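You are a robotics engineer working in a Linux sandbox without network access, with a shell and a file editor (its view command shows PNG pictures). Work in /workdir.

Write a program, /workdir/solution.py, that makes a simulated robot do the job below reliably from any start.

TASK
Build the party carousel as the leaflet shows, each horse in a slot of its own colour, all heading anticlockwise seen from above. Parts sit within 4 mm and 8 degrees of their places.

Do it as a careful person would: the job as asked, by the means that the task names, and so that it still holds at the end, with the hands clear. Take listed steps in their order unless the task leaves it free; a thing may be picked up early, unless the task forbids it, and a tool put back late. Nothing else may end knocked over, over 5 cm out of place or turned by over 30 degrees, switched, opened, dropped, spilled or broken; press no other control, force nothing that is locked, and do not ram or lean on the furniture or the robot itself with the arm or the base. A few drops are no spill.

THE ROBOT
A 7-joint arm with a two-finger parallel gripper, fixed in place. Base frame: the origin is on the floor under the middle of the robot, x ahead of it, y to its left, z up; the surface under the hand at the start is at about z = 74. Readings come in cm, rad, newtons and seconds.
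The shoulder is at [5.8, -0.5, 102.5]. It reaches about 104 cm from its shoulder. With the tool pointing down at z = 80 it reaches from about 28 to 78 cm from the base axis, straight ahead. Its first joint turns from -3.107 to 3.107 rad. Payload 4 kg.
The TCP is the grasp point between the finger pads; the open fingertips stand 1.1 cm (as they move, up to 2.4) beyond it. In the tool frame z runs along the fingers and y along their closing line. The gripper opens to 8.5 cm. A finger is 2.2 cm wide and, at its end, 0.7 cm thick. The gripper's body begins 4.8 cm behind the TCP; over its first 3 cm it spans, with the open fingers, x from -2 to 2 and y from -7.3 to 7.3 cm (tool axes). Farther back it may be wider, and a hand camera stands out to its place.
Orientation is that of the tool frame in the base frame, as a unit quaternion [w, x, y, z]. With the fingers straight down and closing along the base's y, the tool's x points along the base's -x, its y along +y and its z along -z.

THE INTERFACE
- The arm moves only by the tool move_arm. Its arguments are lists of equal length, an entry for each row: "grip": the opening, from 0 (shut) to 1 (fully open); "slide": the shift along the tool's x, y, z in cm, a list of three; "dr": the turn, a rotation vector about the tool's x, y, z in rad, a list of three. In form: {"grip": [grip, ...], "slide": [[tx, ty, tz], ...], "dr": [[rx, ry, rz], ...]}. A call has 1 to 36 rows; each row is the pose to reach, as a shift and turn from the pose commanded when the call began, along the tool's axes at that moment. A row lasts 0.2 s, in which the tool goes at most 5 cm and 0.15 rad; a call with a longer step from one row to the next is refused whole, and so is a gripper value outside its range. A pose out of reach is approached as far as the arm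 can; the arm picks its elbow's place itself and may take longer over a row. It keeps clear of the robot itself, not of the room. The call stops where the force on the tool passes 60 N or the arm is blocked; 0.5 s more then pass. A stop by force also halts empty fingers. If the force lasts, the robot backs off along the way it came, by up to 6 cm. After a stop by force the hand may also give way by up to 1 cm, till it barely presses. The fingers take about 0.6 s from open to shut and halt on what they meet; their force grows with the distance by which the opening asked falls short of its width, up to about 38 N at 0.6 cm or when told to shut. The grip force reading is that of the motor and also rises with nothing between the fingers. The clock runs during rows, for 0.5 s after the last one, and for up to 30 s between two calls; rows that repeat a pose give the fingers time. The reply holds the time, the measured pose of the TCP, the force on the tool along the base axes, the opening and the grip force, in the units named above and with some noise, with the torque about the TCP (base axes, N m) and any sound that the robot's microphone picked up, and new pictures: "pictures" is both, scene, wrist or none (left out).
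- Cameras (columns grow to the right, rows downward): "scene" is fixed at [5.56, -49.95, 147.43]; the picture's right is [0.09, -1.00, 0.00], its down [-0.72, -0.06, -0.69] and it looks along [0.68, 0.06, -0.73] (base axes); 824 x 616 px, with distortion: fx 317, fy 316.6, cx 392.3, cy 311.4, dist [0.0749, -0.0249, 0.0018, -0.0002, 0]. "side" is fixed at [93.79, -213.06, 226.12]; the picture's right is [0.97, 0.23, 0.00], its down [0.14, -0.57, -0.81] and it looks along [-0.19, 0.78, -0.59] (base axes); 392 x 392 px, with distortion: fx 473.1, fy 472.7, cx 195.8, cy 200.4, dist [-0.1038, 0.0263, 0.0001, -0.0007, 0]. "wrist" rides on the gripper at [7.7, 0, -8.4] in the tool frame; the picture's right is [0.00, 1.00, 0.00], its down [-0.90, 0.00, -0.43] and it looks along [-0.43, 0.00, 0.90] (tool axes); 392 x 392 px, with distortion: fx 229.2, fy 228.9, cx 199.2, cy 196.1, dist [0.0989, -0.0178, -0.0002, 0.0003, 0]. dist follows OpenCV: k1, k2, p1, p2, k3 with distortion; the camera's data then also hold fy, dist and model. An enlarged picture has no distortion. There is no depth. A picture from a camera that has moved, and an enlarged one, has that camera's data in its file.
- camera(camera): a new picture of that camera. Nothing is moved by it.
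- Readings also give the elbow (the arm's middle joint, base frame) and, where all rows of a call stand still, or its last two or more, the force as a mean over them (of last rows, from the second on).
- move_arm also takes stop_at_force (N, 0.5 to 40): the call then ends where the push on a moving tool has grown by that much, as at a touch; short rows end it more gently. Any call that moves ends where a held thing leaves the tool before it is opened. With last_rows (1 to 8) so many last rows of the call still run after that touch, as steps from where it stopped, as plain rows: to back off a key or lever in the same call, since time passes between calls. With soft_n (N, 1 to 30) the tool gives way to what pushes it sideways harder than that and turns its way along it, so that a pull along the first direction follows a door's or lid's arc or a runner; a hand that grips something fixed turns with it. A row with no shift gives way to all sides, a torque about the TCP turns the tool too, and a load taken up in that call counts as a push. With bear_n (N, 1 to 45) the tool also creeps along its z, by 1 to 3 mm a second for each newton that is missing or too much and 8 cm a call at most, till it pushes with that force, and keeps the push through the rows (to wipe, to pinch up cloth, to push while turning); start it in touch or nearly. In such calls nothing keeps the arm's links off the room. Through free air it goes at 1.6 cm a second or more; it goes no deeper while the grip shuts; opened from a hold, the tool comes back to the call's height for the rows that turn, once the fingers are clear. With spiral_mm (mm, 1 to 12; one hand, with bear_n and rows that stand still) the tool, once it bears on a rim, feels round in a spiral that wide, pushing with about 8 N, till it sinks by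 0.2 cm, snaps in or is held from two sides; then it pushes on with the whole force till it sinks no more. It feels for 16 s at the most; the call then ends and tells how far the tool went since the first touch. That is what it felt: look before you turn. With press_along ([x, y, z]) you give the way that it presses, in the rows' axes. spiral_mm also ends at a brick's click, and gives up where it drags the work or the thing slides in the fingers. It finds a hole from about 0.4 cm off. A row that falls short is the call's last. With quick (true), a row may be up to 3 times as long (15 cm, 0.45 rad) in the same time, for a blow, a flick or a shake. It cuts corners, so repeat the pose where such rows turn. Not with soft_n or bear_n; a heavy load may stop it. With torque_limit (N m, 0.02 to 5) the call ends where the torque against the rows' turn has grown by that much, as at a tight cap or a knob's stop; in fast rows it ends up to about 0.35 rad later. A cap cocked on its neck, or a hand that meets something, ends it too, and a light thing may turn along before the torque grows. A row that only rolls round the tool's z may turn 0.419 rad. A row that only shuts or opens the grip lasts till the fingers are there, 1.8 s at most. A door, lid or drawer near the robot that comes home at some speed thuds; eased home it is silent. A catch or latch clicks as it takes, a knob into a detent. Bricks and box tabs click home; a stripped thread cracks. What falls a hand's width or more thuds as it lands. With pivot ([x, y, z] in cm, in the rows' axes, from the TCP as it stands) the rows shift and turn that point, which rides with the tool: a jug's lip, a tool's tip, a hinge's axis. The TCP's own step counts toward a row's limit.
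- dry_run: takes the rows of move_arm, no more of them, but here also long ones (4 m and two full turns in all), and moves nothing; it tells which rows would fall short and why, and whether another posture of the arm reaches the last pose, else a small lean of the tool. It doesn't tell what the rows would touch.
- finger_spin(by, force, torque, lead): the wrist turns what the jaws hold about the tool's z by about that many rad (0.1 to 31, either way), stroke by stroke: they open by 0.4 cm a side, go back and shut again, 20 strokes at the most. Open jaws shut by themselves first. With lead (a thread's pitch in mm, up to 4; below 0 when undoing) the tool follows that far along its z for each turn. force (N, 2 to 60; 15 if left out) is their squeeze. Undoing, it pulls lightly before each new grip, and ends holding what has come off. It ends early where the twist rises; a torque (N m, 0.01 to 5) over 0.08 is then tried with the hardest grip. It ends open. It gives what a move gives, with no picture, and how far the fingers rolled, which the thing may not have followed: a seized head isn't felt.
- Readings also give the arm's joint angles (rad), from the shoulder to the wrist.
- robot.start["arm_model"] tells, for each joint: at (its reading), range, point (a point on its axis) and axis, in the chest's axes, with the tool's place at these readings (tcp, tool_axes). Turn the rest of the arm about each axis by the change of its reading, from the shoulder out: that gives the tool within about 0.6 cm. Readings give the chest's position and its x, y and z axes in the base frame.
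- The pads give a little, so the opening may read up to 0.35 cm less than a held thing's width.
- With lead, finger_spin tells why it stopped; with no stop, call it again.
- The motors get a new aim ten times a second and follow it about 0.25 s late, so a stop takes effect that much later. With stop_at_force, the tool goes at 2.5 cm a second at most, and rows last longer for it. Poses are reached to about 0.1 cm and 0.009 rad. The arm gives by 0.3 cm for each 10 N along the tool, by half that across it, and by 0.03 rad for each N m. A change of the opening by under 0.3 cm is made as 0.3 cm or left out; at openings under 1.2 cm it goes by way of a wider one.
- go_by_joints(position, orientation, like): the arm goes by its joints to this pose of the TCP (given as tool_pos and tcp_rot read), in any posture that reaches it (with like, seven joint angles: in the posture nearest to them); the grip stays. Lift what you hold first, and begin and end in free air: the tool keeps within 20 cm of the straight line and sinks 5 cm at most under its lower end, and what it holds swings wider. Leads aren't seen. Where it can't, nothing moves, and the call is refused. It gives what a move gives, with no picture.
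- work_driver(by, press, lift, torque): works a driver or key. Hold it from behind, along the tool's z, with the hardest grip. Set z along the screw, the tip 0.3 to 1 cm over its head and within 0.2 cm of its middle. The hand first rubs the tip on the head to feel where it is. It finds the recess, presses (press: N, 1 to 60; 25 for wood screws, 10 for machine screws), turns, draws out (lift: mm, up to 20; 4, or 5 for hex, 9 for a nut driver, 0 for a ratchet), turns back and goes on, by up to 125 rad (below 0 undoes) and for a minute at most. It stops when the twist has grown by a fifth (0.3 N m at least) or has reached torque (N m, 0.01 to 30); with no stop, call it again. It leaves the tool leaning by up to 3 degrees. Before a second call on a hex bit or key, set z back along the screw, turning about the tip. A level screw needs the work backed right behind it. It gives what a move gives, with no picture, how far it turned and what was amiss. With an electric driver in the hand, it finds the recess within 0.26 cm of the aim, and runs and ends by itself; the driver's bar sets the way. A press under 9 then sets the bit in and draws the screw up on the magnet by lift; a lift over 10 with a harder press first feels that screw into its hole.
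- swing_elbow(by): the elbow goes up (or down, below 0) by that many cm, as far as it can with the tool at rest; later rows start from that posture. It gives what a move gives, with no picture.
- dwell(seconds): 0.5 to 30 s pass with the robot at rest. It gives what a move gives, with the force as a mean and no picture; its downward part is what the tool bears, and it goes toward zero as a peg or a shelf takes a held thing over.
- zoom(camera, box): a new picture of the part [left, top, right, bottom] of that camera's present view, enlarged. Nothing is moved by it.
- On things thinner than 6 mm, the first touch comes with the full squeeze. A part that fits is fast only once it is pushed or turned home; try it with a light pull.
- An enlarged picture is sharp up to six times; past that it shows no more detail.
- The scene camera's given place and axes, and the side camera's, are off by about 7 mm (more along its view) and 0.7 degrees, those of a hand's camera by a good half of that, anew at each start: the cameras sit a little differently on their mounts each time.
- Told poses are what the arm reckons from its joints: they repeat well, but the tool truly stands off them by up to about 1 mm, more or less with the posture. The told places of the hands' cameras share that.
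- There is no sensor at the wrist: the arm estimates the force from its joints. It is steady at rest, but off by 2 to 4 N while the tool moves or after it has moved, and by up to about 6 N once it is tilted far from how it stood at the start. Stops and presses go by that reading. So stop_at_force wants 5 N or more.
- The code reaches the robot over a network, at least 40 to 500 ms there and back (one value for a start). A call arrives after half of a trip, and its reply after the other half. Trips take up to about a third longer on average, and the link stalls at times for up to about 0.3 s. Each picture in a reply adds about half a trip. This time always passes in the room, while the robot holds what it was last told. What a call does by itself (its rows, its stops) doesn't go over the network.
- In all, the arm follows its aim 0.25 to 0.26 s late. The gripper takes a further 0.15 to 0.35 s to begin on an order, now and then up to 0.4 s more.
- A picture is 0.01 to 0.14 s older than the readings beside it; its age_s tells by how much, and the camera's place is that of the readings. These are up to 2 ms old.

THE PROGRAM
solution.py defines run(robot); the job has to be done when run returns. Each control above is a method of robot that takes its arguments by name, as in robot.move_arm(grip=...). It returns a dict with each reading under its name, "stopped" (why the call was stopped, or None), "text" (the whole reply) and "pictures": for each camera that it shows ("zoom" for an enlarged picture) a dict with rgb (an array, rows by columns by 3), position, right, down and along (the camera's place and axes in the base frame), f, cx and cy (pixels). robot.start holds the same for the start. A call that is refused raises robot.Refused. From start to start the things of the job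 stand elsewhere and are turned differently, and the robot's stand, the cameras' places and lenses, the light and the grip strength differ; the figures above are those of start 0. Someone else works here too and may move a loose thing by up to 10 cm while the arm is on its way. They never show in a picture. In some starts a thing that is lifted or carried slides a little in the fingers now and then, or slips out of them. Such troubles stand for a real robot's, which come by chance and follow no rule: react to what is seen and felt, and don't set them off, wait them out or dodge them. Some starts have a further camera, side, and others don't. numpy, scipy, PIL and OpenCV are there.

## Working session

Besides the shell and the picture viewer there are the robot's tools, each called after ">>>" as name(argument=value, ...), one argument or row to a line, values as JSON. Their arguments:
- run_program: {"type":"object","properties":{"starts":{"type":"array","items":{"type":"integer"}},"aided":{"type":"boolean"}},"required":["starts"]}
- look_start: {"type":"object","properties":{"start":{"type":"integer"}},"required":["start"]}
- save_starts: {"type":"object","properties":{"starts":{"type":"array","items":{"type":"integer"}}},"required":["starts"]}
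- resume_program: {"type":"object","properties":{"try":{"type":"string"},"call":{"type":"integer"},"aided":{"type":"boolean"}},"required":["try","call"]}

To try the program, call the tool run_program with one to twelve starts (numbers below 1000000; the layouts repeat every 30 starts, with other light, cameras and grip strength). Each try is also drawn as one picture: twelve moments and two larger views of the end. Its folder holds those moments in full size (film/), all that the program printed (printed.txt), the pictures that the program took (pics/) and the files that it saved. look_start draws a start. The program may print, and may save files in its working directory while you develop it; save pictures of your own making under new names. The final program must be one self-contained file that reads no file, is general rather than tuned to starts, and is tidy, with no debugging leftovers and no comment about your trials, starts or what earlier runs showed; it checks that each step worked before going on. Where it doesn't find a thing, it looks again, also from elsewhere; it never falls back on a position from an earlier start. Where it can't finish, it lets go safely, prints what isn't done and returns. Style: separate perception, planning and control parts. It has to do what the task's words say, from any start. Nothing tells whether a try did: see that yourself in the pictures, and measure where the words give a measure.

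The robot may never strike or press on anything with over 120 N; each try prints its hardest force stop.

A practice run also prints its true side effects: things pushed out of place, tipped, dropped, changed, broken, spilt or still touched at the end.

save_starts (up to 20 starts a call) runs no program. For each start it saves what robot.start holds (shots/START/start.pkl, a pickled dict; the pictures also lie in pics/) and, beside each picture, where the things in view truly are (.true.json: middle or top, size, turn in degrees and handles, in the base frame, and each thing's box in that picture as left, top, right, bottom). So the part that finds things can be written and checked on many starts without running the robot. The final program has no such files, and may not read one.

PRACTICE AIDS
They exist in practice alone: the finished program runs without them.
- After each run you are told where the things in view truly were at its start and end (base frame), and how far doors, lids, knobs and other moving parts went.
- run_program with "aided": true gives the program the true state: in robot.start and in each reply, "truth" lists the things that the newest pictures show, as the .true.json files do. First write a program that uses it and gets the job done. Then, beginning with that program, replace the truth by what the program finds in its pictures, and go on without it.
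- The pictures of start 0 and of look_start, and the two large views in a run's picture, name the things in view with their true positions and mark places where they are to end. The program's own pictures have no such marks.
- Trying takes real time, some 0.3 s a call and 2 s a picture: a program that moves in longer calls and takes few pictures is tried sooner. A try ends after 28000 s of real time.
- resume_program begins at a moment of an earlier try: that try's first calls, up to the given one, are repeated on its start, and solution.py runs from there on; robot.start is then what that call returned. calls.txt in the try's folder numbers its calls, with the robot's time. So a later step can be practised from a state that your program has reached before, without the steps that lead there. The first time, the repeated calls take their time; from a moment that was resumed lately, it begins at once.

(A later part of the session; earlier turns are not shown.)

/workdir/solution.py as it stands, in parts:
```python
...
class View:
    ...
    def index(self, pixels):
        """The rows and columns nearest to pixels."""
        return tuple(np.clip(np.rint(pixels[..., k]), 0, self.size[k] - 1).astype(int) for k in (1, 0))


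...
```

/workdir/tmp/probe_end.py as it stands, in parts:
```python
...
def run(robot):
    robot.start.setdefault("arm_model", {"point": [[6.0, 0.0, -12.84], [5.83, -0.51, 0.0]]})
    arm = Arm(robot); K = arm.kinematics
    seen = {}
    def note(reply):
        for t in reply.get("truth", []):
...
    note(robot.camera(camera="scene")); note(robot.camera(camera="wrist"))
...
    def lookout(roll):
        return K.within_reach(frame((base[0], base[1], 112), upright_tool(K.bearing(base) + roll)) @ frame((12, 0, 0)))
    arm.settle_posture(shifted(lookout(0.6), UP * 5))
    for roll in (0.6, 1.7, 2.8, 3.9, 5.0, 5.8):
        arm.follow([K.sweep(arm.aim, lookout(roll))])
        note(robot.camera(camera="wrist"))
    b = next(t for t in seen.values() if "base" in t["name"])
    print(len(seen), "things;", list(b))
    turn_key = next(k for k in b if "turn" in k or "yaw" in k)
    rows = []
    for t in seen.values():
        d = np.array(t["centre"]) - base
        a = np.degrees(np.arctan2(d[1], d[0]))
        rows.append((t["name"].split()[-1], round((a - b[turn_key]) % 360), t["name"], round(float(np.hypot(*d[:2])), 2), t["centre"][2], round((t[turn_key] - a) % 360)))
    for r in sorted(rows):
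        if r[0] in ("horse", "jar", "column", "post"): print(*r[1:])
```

```bash
cd /workdir && sed -i 's/base\[1\], 112)/base[1], 104)/; s/frame((12, 0, 0))/frame((15, 0, 0))/; s/UP \* 5))$/UP * 10))/; s/for roll in (0.6, 1.7, 2.8, 3.9, 5.0, 5.8):/for roll in np.arange(0.4, 5.95, 0.55):/' tmp/probe_end.py && tail -22 tmp/probe_end.py | head -10; cp tmp/probe_end.py solution.py
```

```text
    seen = {}
    def note(reply):
        for t in reply.get("truth", []):
            seen[(t["name"], tuple(np.round(t["centre"], 0)))] = t
    note(robot.camera(camera="scene")); note(robot.camera(camera="wrist"))
    base = np.array(next(t for t in seen.values() if "base" in t["name"])["centre"])
    def lookout(roll):
        return K.within_reach(frame((base[0], base[1], 104), upright_tool(K.bearing(base) + roll)) @ frame((15, 0, 0)))
    arm.settle_posture(shifted(lookout(0.6), UP * 10))
    for roll in np.arange(0.4, 5.95, 0.55):
```

>>> resume_program(
  try="052_start384",
  call=387,
  aided=true,
)

```text
start 384: the program ran to its end; ended at 733 s after 25 calls; force stops 0; side effects: none; picture: runs/054_start384/film.png
truly, at the start (base frame, cm): carousel base middle [46.9, 18.0, 75.8], turned -51.0 degrees; pink horse middle [26.8, 38.3, 79.6], turned -48.0 degrees; blue horse middle [16.0, 40.8, 79.6], turned -48.0 degrees; green horse middle [28.0, 27.4, 79.6], turned -48.0 degrees; pink horse middle [32.8, 31.6, 79.6], turned -48.0 degrees; blue horse middle [20.8, 45.1, 79.6], turned -48.0 degrees; green horse middle [22.0, 34.1, 79.6], turned -48.0 degrees; striped column middle [88.5, 22.4, 81.0], turned 160.0 degrees; carousel deck middle [65.5, 0.2, 74.9], turned -135.0 degrees; favour jar middle [29.5, 56.4, 76.1], turned 156.0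 degrees; favour jar middle [21.5, 61.2, 76.1], turned 98.0 degrees; favour jar middle [27.7, 47.4, 76.1], turned 31.0 degrees; favour jar middle [5.7, 50.5, 76.1], turned 93.0 degrees; upper post middle [80.7, 20.6, 77.4], turned -59.0 degrees; striped canopy middle [41.9, 41.9, 76.2], turned -41.0 degrees; carousel flag middle [67.7, 32.1, 77.0], turned 16.0 degrees
truly, at the end (base frame, cm): carousel base middle [46.9, 18.0, 75.8], turned -51.0 degrees; blue horse middle [39.5, 16.9, 80.4], turned -82.0 degrees; pink horse middle [42.2, 23.8, 80.4], turned -142.0 degrees; green horse middle [49.5, 24.9, 80.4], turned 159.0 degrees; carousel deck middle [46.9, 18.0, 86.8], turned -52.0 degrees; favour jar middle [46.1, 11.8, 88.4], turned 108.0 degrees; favour jar middle [47.6, 24.5, 88.4], turned 47.0 degrees; favour jar middle [40.6, 18.8, 88.4], turned 28.0 degrees; striped canopy middle [46.9, 17.9, 94.2], turned -51.0 degrees; carousel flag middle [47.5, 17.2, 98.2], turned -51.0 degrees; horse holder middle [24.4, 36.2, 75.2], turned -48.0 degrees
17 things; ['name', 'centre', 'size', 'yaw', 'tilt', 'foot_top_z']
60 blue horse 7.28 80.4 90
120 green horse 7.37 80.4 90
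180 pink horse 7.47 80.4 89
239 blue horse 7.48 80.4 90
299 green horse 7.45 80.4 91
359 pink horse 7.4 80.4 91
44 favour jar 6.35 88.4 347
135 favour jar 6.54 88.4 323
224 favour jar 6.35 88.4 215
314 favour jar 6.25 88.4 205
```

>>> resume_program(
  try="052_start388",
  call=387,
  aided=true,
)

```text
start 388: the program ran to its end; ended at 793 s after 25 calls; force stops 0; side effects: none; picture: runs/055_start388/film.png
truly, at the start (base frame, cm): carousel base middle [46.2, 2.9, 75.8], turned -89.0 degrees; pink horse middle [46.3, 32.3, 79.6], turned -81.0 degrees; blue horse middle [38.5, 40.1, 79.6], turned -81.0 degrees; green horse middle [41.4, 22.4, 79.6], turned -81.0 degrees; pink horse middle [47.7, 23.4, 79.6], turned -81.0 degrees; blue horse middle [44.8, 41.2, 79.6], turned -81.0 degrees; green horse middle [40.0, 31.2, 79.6], turned -81.0 degrees; striped column middle [72.3, -8.0, 81.0], turned 143.0 degrees; carousel deck middle [46.7, -21.4, 74.9], turned -85.0 degrees; favour jar middle [48.7, 50.9, 76.1], turned 33.0 degrees; favour jar middle [54.9, 57.5, 76.1], turned 150.0 degrees; favour jar middle [54.2, 41.2, 76.1], turned -78.0 degrees; favour jar middle [41.3, 49.6, 76.1], turned -142.0 degrees; upper post middle [67.0, 0.2, 77.4], turned 177.0 degrees; striped canopy middle [59.7, 27.7, 76.2], turned -88.0 degrees; carousel flag middle [75.8, -15.8, 77.0], turned 34.0 degrees
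truly, at the end (base frame, cm): carousel base middle [46.2, 2.9, 75.8], turned -89.0 degrees; pink horse middle [46.3, -4.5, 80.4], turned 1.0 degrees; blue horse middle [39.8, 6.6, 80.4], turned -119.0 degrees; green horse middle [39.8, -0.8, 80.4], turned -59.0 degrees; pink horse middle [46.1, 10.3, 80.4], turned -179.0 degrees; green horse middle [52.6, 6.7, 80.4], turned 121.0 degrees; striped column middle [46.2, 2.9, 82.8], turned -179.0 degrees; carousel deck middle [46.2, 2.9, 86.8], turned -89.0 degrees; favour jar middle [41.7, 7.3, 88.4], turned 36.0 degrees; favour jar middle [50.8, -1.6, 88.4], turned 59.0 degrees; favour jar middle [41.7, -1.7, 88.4], turned -122.0 degrees; striped canopy middle [46.1, 3.0, 94.2], turned -89.0 degrees; carousel flag middle [46.1, 3.8, 98.2], turned 91.0 degrees; horse holder middle [43.1, 31.8, 75.2], turned -81.0 degrees
18 things; ['name', 'centre', 'size', 'yaw', 'tilt', 'foot_top_z']
89 striped column 0.0 82.8 181
60 blue horse 7.34 80.4 90
120 green horse 7.44 80.4 90
180 pink horse 7.4 80.4 90
239 blue horse 7.39 80.4 91
299 green horse 7.39 80.4 91
360 pink horse 7.4 80.4 90
45 favour jar 6.44 88.4 103
135 favour jar 6.37 88.4 123
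225 favour jar 6.29 88.4 260
315 favour jar 6.44 88.4 12
```

>>> resume_program(
  try="052_start389",
  call=389,
  aided=true,
)

```text
start 389: the program ran to its end; ended at 678 s after 25 calls; force stops 0; side effects: none; picture: runs/056_start389/film.png
truly, at the start (base frame, cm): carousel base middle [39.8, -19.5, 75.8], turned 87.0 degrees; pink horse middle [39.5, 7.1, 79.6], turned -87.0 degrees; blue horse middle [32.7, 15.8, 79.6], turned -87.0 degrees; green horse middle [33.5, -2.2, 79.6], turned -87.0 degrees; pink horse middle [39.9, -1.9, 79.6], turned -87.0 degrees; blue horse middle [39.1, 16.1, 79.6], turned -87.0 degrees; green horse middle [33.1, 6.8, 79.6], turned -87.0 degrees; striped column middle [59.2, -28.3, 81.0], turned 146.0 degrees; carousel deck middle [41.7, -46.0, 74.9], turned -93.0 degrees; favour jar middle [41.2, 28.4, 76.1], turned 99.0 degrees; favour jar middle [47.6, 24.2, 76.1], turned -143.0 degrees; favour jar middle [55.8, 17.4, 76.1], turned -69.0 degrees; favour jar middle [64.4, 18.9, 76.1], turned 39.0 degrees; upper post middle [63.6, -57.1, 77.4], turned 166.0 degrees; striped canopy middle [54.2, 5.1, 76.2], turned -94.0 degrees; carousel flag middle [65.9, -48.2, 77.0], turned 141.0 degrees
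truly, at the end (base frame, cm): carousel base middle [39.8, -19.5, 75.8], turned 87.0 degrees; pink horse middle [39.4, -26.9, 80.4], turned -3.0 degrees; blue horse middle [33.6, -15.4, 80.4], turned -123.0 degrees; green horse middle [33.1, -22.8, 80.4], turned -63.0 degrees; pink horse middle [40.2, -11.8, 80.4], turned 177.0 degrees; blue horse middle [46.0, -23.6, 80.4], turned 57.0 degrees; carousel deck middle [39.8, -19.5, 86.8], turned -93.0 degrees; favour jar middle [44.6, -15.3, 88.4], turned 37.0 degrees; favour jar middle [34.9, -23.8, 88.4], turned 153.0 degrees; favour jar middle [35.5, -14.9, 88.4], turned -106.0 degrees; favour jar middle [44.0, -24.3, 88.4], turned -7.0 degrees; striped canopy middle [39.8, -19.4, 94.2], turned -139.0 degrees; carousel flag middle [39.8, -18.5, 98.2], turned 86.0 degrees; horse holder middle [36.3, 7.0, 75.2], turned -87.0 degrees
18 things; ['name', 'centre', 'size', 'yaw', 'tilt', 'foot_top_z']
273 striped column 0.0 82.8 177
0 pink horse 7.71 80.4 90
60 blue horse 7.43 80.4 90
119 green horse 7.47 80.4 91
180 pink horse 7.41 80.4 90
240 blue horse 7.43 80.4 90
300 green horse 7.38 80.4 90
46 favour jar 6.3 88.4 121
134 favour jar 6.52 88.4 292
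224 favour jar 6.38 88.4 42
314 favour jar 6.38 88.4 356
```

>>> resume_program(
  try="052_start405",
  call=372,
  aided=true,
)

```text
start 405: the program ran to its end; ended at 721 s after 25 calls; force stops 0; side effects: none; picture: runs/057_start405/film.png
truly, at the start (base frame, cm): carousel base middle [51.2, 20.3, 75.8], turned 134.0 degrees; pink horse middle [29.1, 38.7, 79.6], turned -47.0 degrees; blue horse middle [18.3, 40.9, 79.6], turned -47.0 degrees; green horse middle [30.5, 27.7, 79.6], turned -47.0 degrees; pink horse middle [35.2, 32.0, 79.6], turned -47.0 degrees; blue horse middle [23.0, 45.3, 79.6], turned -47.0 degrees; green horse middle [24.4, 34.3, 79.6], turned -47.0 degrees; striped column middle [79.4, 41.4, 81.0], turned 118.0 degrees; carousel deck middle [70.2, -0.7, 74.9], turned -43.0 degrees; favour jar middle [37.3, 68.7, 76.1], turned 173.0 degrees; favour jar middle [12.6, 53.2, 76.1], turned 98.0 degrees; favour jar middle [28.3, 51.9, 76.1], turned -159.0 degrees; favour jar middle [35.7, 56.3, 76.1], turned 179.0 degrees; upper post middle [89.6, 15.8, 77.4], turned 83.0 degrees; striped canopy middle [41.4, 44.0, 76.2], turned -128.0 degrees; carousel flag middle [56.2, 41.3, 77.0], turned 3.0 degrees
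truly, at the end (base frame, cm): carousel base middle [51.2, 20.3, 75.8], turned 134.0 degrees; pink horse middle [56.3, 14.9, 80.4], turned 44.0 degrees; blue horse middle [43.8, 18.4, 80.4], turned -76.0 degrees; pink horse middle [46.1, 25.6, 80.4], turned -136.0 degrees; green horse middle [53.3, 27.3, 80.4], turned 164.0 degrees; striped column middle [51.2, 20.2, 82.8], turned 44.0 degrees; carousel deck middle [51.2, 20.3, 86.8], turned 44.0 degrees; favour jar middle [51.3, 26.7, 88.4], turned 143.0 degrees; favour jar middle [45.0, 20.4, 88.4], turned 39.0 degrees; favour jar middle [57.7, 20.0, 88.4], turned 155.0 degrees; favour jar middle [51.2, 14.0, 88.4], turned 128.0 degrees; upper post middle [51.2, 20.2, 91.2], turned 44.0 degrees; striped canopy middle [51.1, 20.2, 94.2], turned -137.0 degrees; carousel flag middle [51.7, 19.6, 98.2], turned -47.0 degrees; horse holder middle [26.7, 36.4, 75.2], turned -47.0 degrees
19 things; ['name', 'centre', 'size', 'yaw', 'tilt', 'foot_top_z']
136 striped column 0.1 82.8 134
60 blue horse 7.64 80.4 90
120 green horse 7.5 80.4 90
179 pink horse 7.43 80.4 91
239 blue horse 7.4 80.4 91
299 green horse 7.31 80.4 91
360 pink horse 7.36 80.4 90
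45 favour jar 6.2 88.4 220
136 favour jar 6.3 88.4 218
223 favour jar 6.51 88.4 158
315 favour jar 6.4 88.4 54
136 upper post 0.1 91.2 134
```

>>> resume_program(
  try="052_start406",
  call=419,
  aided=true,
)

```text
start 406: the program ran to its end; ended at 818 s after 25 calls; force stops 0; side effects: none; picture: runs/058_start406/film.png
truly, at the start (base frame, cm): carousel base middle [52.3, 17.0, 75.8], turned -45.0 degrees; pink horse middle [30.5, 34.0, 79.6], turned -45.0 degrees; blue horse middle [19.6, 35.8, 79.6], turned -45.0 degrees; green horse middle [32.4, 23.1, 79.6], turned -45.0 degrees; pink horse middle [36.9, 27.7, 79.6], turned -45.0 degrees; blue horse middle [24.1, 40.3, 79.6], turned -45.0 degrees; green horse middle [26.0, 29.5, 79.6], turned -45.0 degrees; striped column middle [83.4, 17.3, 81.0], turned 53.0 degrees; carousel deck middle [66.9, -6.3, 74.9], turned -155.0 degrees; favour jar middle [66.6, 30.9, 76.1], turned 7.0 degrees; favour jar middle [35.2, 44.9, 76.1], turned -53.0 degrees; favour jar middle [30.7, 49.3, 76.1], turned 67.0 degrees; favour jar middle [15.7, 51.4, 76.1], turned 4.0 degrees; upper post middle [84.7, 26.2, 77.4], turned 29.0 degrees; striped canopy middle [44.2, 37.8, 76.2], turned -45.0 degrees; carousel flag middle [67.1, 18.5, 74.7], turned -169.0 degrees
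truly, at the end (base frame, cm): carousel base middle [52.3, 17.0, 75.8], turned -45.0 degrees; blue horse middle [45.2, 15.1, 80.4], turned -75.0 degrees; pink horse middle [47.1, 22.2, 80.4], turned -135.0 degrees; green horse middle [54.3, 24.1, 80.4], turned 165.0 degrees; carousel deck middle [52.4, 17.0, 86.8], turned -135.0 degrees; favour jar middle [58.9, 17.0, 88.4], turned -7.0 degrees; favour jar middle [52.4, 10.4, 88.4], turned -96.0 degrees; favour jar middle [46.1, 16.9, 88.4], turned 20.0 degrees; favour jar middle [52.4, 23.3, 88.4], turned -41.0 degrees; striped canopy middle [52.3, 17.0, 94.2], turned -44.0 degrees; carousel flag middle [51.6, 17.7, 98.2], turned 136.0 degrees; horse holder middle [28.2, 31.7, 75.2], turned -45.0 degrees
17 things; ['name', 'centre', 'size', 'yaw', 'tilt', 'foot_top_z']
0 pink horse 7.5 80.4 90
60 blue horse 7.45 80.4 90
119 green horse 7.38 80.4 91
180 pink horse 7.35 80.4 90
240 blue horse 7.35 80.4 90
300 green horse 7.45 80.4 90
45 favour jar 6.6 88.4 353
134 favour jar 6.3 88.4 230
226 favour jar 6.2 88.4 199
316 favour jar 6.6 88.4 353
```

>>> resume_program(
  try="052_start412",
  call=364,
  aided=true,
)

```text
start 412: the program ran to its end; ended at 620 s after 25 calls; force stops 0; side effects: none; picture: runs/059_start412/film.png
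truly, at the start (base frame, cm): carousel base middle [54.9, 18.4, 75.8], turned -45.0 degrees; pink horse middle [34.1, 38.2, 79.6], turned -45.0 degrees; blue horse middle [23.2, 39.9, 79.6], turned -45.0 degrees; green horse middle [36.1, 27.3, 79.6], turned -45.0 degrees; pink horse middle [40.5, 31.8, 79.6], turned -45.0 degrees; blue horse middle [27.7, 44.5, 79.6], turned -45.0 degrees; green horse middle [29.6, 33.6, 79.6], turned -45.0 degrees; striped column middle [64.0, 35.8, 81.0], turned -58.0 degrees; carousel deck middle [72.0, -3.9, 74.9], turned -166.0 degrees; favour jar middle [35.2, 56.5, 76.1], turned -37.0 degrees; favour jar middle [38.7, 63.5, 76.1], turned -26.0 degrees; favour jar middle [16.4, 45.2, 76.1], turned -1.0 degrees; favour jar middle [43.8, 55.1, 76.1], turned 158.0 degrees; upper post middle [93.4, 13.9, 77.4], turned 38.0 degrees; striped canopy middle [48.8, 42.3, 76.2], turned -28.0 degrees; carousel flag middle [72.3, 29.7, 77.0], turned 14.0 degrees
truly, at the end (base frame, cm): carousel base middle [54.9, 18.4, 75.8], turned -45.0 degrees; pink horse middle [60.2, 13.2, 80.4], turned 46.0 degrees; blue horse middle [47.8, 16.5, 80.4], turned -75.0 degrees; pink horse middle [49.7, 23.6, 80.4], turned -135.0 degrees; green horse middle [56.8, 25.5, 80.4], turned 165.0 degrees; striped column middle [54.9, 18.4, 82.8], turned -44.0 degrees; carousel deck middle [54.9, 18.4, 86.8], turned -134.0 degrees; favour jar middle [55.1, 11.9, 88.4], turned -80.0 degrees; favour jar middle [61.4, 18.5, 88.4], turned -70.0 degrees; favour jar middle [54.8, 24.8, 88.4], turned -45.0 degrees; favour jar middle [48.6, 18.4, 88.4], turned 177.0 degrees; upper post middle [54.9, 18.5, 91.2], turned -44.0 degrees; striped canopy middle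 [54.9, 18.5, 94.2], turned -44.0 degrees; carousel flag middle [55.5, 17.9, 98.2], turned -45.0 degrees; horse holder middle [31.9, 35.9, 75.2], turned -45.0 degrees
19 things; ['name', 'centre', 'size', 'yaw', 'tilt', 'foot_top_z']
45 striped column 0.0 82.8 316
1 pink horse 7.42 80.4 90
61 blue horse 7.47 80.4 89
120 green horse 7.35 80.4 90
180 pink horse 7.35 80.4 90
240 blue horse 7.35 80.4 90
300 green horse 7.35 80.4 90
46 favour jar 6.5 88.4 289
136 favour jar 6.4 88.4 224
225 favour jar 6.3 88.4 357
317 favour jar 6.5 88.4 8
135 upper post 0.1 91.2 226
```

```bash
cd /workdir && cp tmp/fallback_052.py solution.py && cmp solution.py runs/052_start384/solution.py && echo restored
```

```text
restored
```

```bash
cd /workdir && for d in runs/052_start*; do cmp -s solution.py $d/solution.py || echo "differs: $d"; done; echo compared; grep -nE "NOTE|open\(|pickle|truth|start [0-9]|trial" solution.py; tail -8 solution.py
python3 - <<'E'
import numpy as np
# true end poses as told by run 052: base (x, y, turn); horses (colour, x, y, turn); jars; column, deck, post, canopy
T={383:((46.6,18.8,49),[('p',41.7,13.2,-41),('b',44.2,25.8,-161),('g',39.3,20.2,-101),('p',51.5,24.4,139),('b',49.0,11.8,19),('g',53.9,17.4,79)],[(47.1,12.5),(53.1,19.2),(40.4,18.4),(46.1,25.2)],[(46.6,18.8),(46.7,18.8),(46.7,18.8),(46.7,18.8)]),
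386:((43.8,10.5,-3),[('p',36.4,10.9,-94),('b',47.8,16.7,147),('g',40.5,17.1,-153),('p',51.2,10.1,87),('b',39.7,4.3,-33),('g',47.1,3.9,27)],[(39.6,15.3),(48.6,14.8),(48.1,5.8),(39.0,6.3)],[(43.8,10.5),(43.8,10.5),(43.8,10.4),(43.8,10.4)]),
387:((55.1,20.0,-43),[('p',60.5,14.9,46),('b',48.1,17.9,-73),('g',53.4,12.8,-14),('p',49.8,25.1,-133),('b',62.2,22.1,107),('g',56.8,27.2,167)],[(55.4,13.6),(55.0,26.4),(61.6,20.3),(48.8,19.9)],[(55.1,20.0),(55.1,20.0),(55.1,20.1),(55.2,20.1)]),
402:((54.7,12.5,-43),[('p',49.3,17.5,-133),('b',47.3,10.2,-73),('g',56.3,19.7,167),('p',60.1,7.4,47),('b',61.8,14.6,107),('g',53.0,5.2,-13)],[(48.2,12.2),(54.8,5.9),(61.1,12.6),(54.5,18.8)],[(54.6,12.5),(54.6,12.5),(54.7,12.4),(54.7,12.4)]),
403:((48.8,27.6,-45),[('p',54.0,22.4,45),('b',41.6,25.6,-75),('g',46.9,20.4,-15),('p',43.6,32.8,-135),('b',56.0,29.5,105),('g',50.7,34.7,165)],[(48.9,33.9),(55.1,27.6),(42.4,27.5),(48.8,21.0)],[(48.8,27.6),(48.8,27.6),(48.7,27.6),(48.7,27.6)]),
404:((54.3,10.7,142),[('p',48.4,15.2,-128),('b',47.4,7.9,-68),('g',55.3,18.0,172),('p',60.2,6.2,52),('b',61.2,13.5,112),('g',53.3,3.4,-9)],[(60.7,11.4),(48.0,10.0),(55.0,4.4),(53.6,17.1)],[(54.3,10.7),(54.3,10.7),(54.3,10.8),(54.3,10.8)])}
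at=lambda b,r,a:np.array(b[:2])+r*np.array([np.cos(np.radians(b[2]+a)),np.sin(np.radians(b[2]+a))])
for s,(b,H,J,C) in T.items():
    h=[min((np.linalg.norm(at(b,7.4,a)-(x,y)),abs((t-b[2]-a-90+180)%360-180)) for a in (60*'pbg'.index(c),60*'pbg'.index(c)+180)) for c,x,y,t in H]
    j=[min(np.linalg.norm(at(b,6.4,45+90*k)-p) for k in range(4)) for p in J]
    print(s,'horse %.1f mm %d deg; jar %.1f mm; stack %.1f mm'%(10*max(d for d,_ in h),max(a for _,a in h),10*max(j),10*max(np.linalg.norm(np.array(b[:2])-p) for p in C)))
E
```

```text
compared


def run(robot):
    undone = Builder(robot).build()
    if undone:
        print("Not done:", ", ".join(f"{kind.name} on the {support.name}" for kind, support, _ in undone) + ".")
    else:
        print("The carousel is built.")
383 horse 0.5 mm 0 deg; jar 1.9 mm; stack 1.0 mm
386 horse 0.7 mm 1 deg; jar 0.9 mm; stack 1.0 mm
387 horse 1.2 mm 1 deg; jar 1.6 mm; stack 1.4 mm
402 horse 3.5 mm 0 deg; jar 2.4 mm; stack 1.0 mm
403 horse 1.0 mm 0 deg; jar 2.0 mm; stack 1.0 mm
404 horse 0.9 mm 1 deg; jar 1.0 mm; stack 1.0 mm
```

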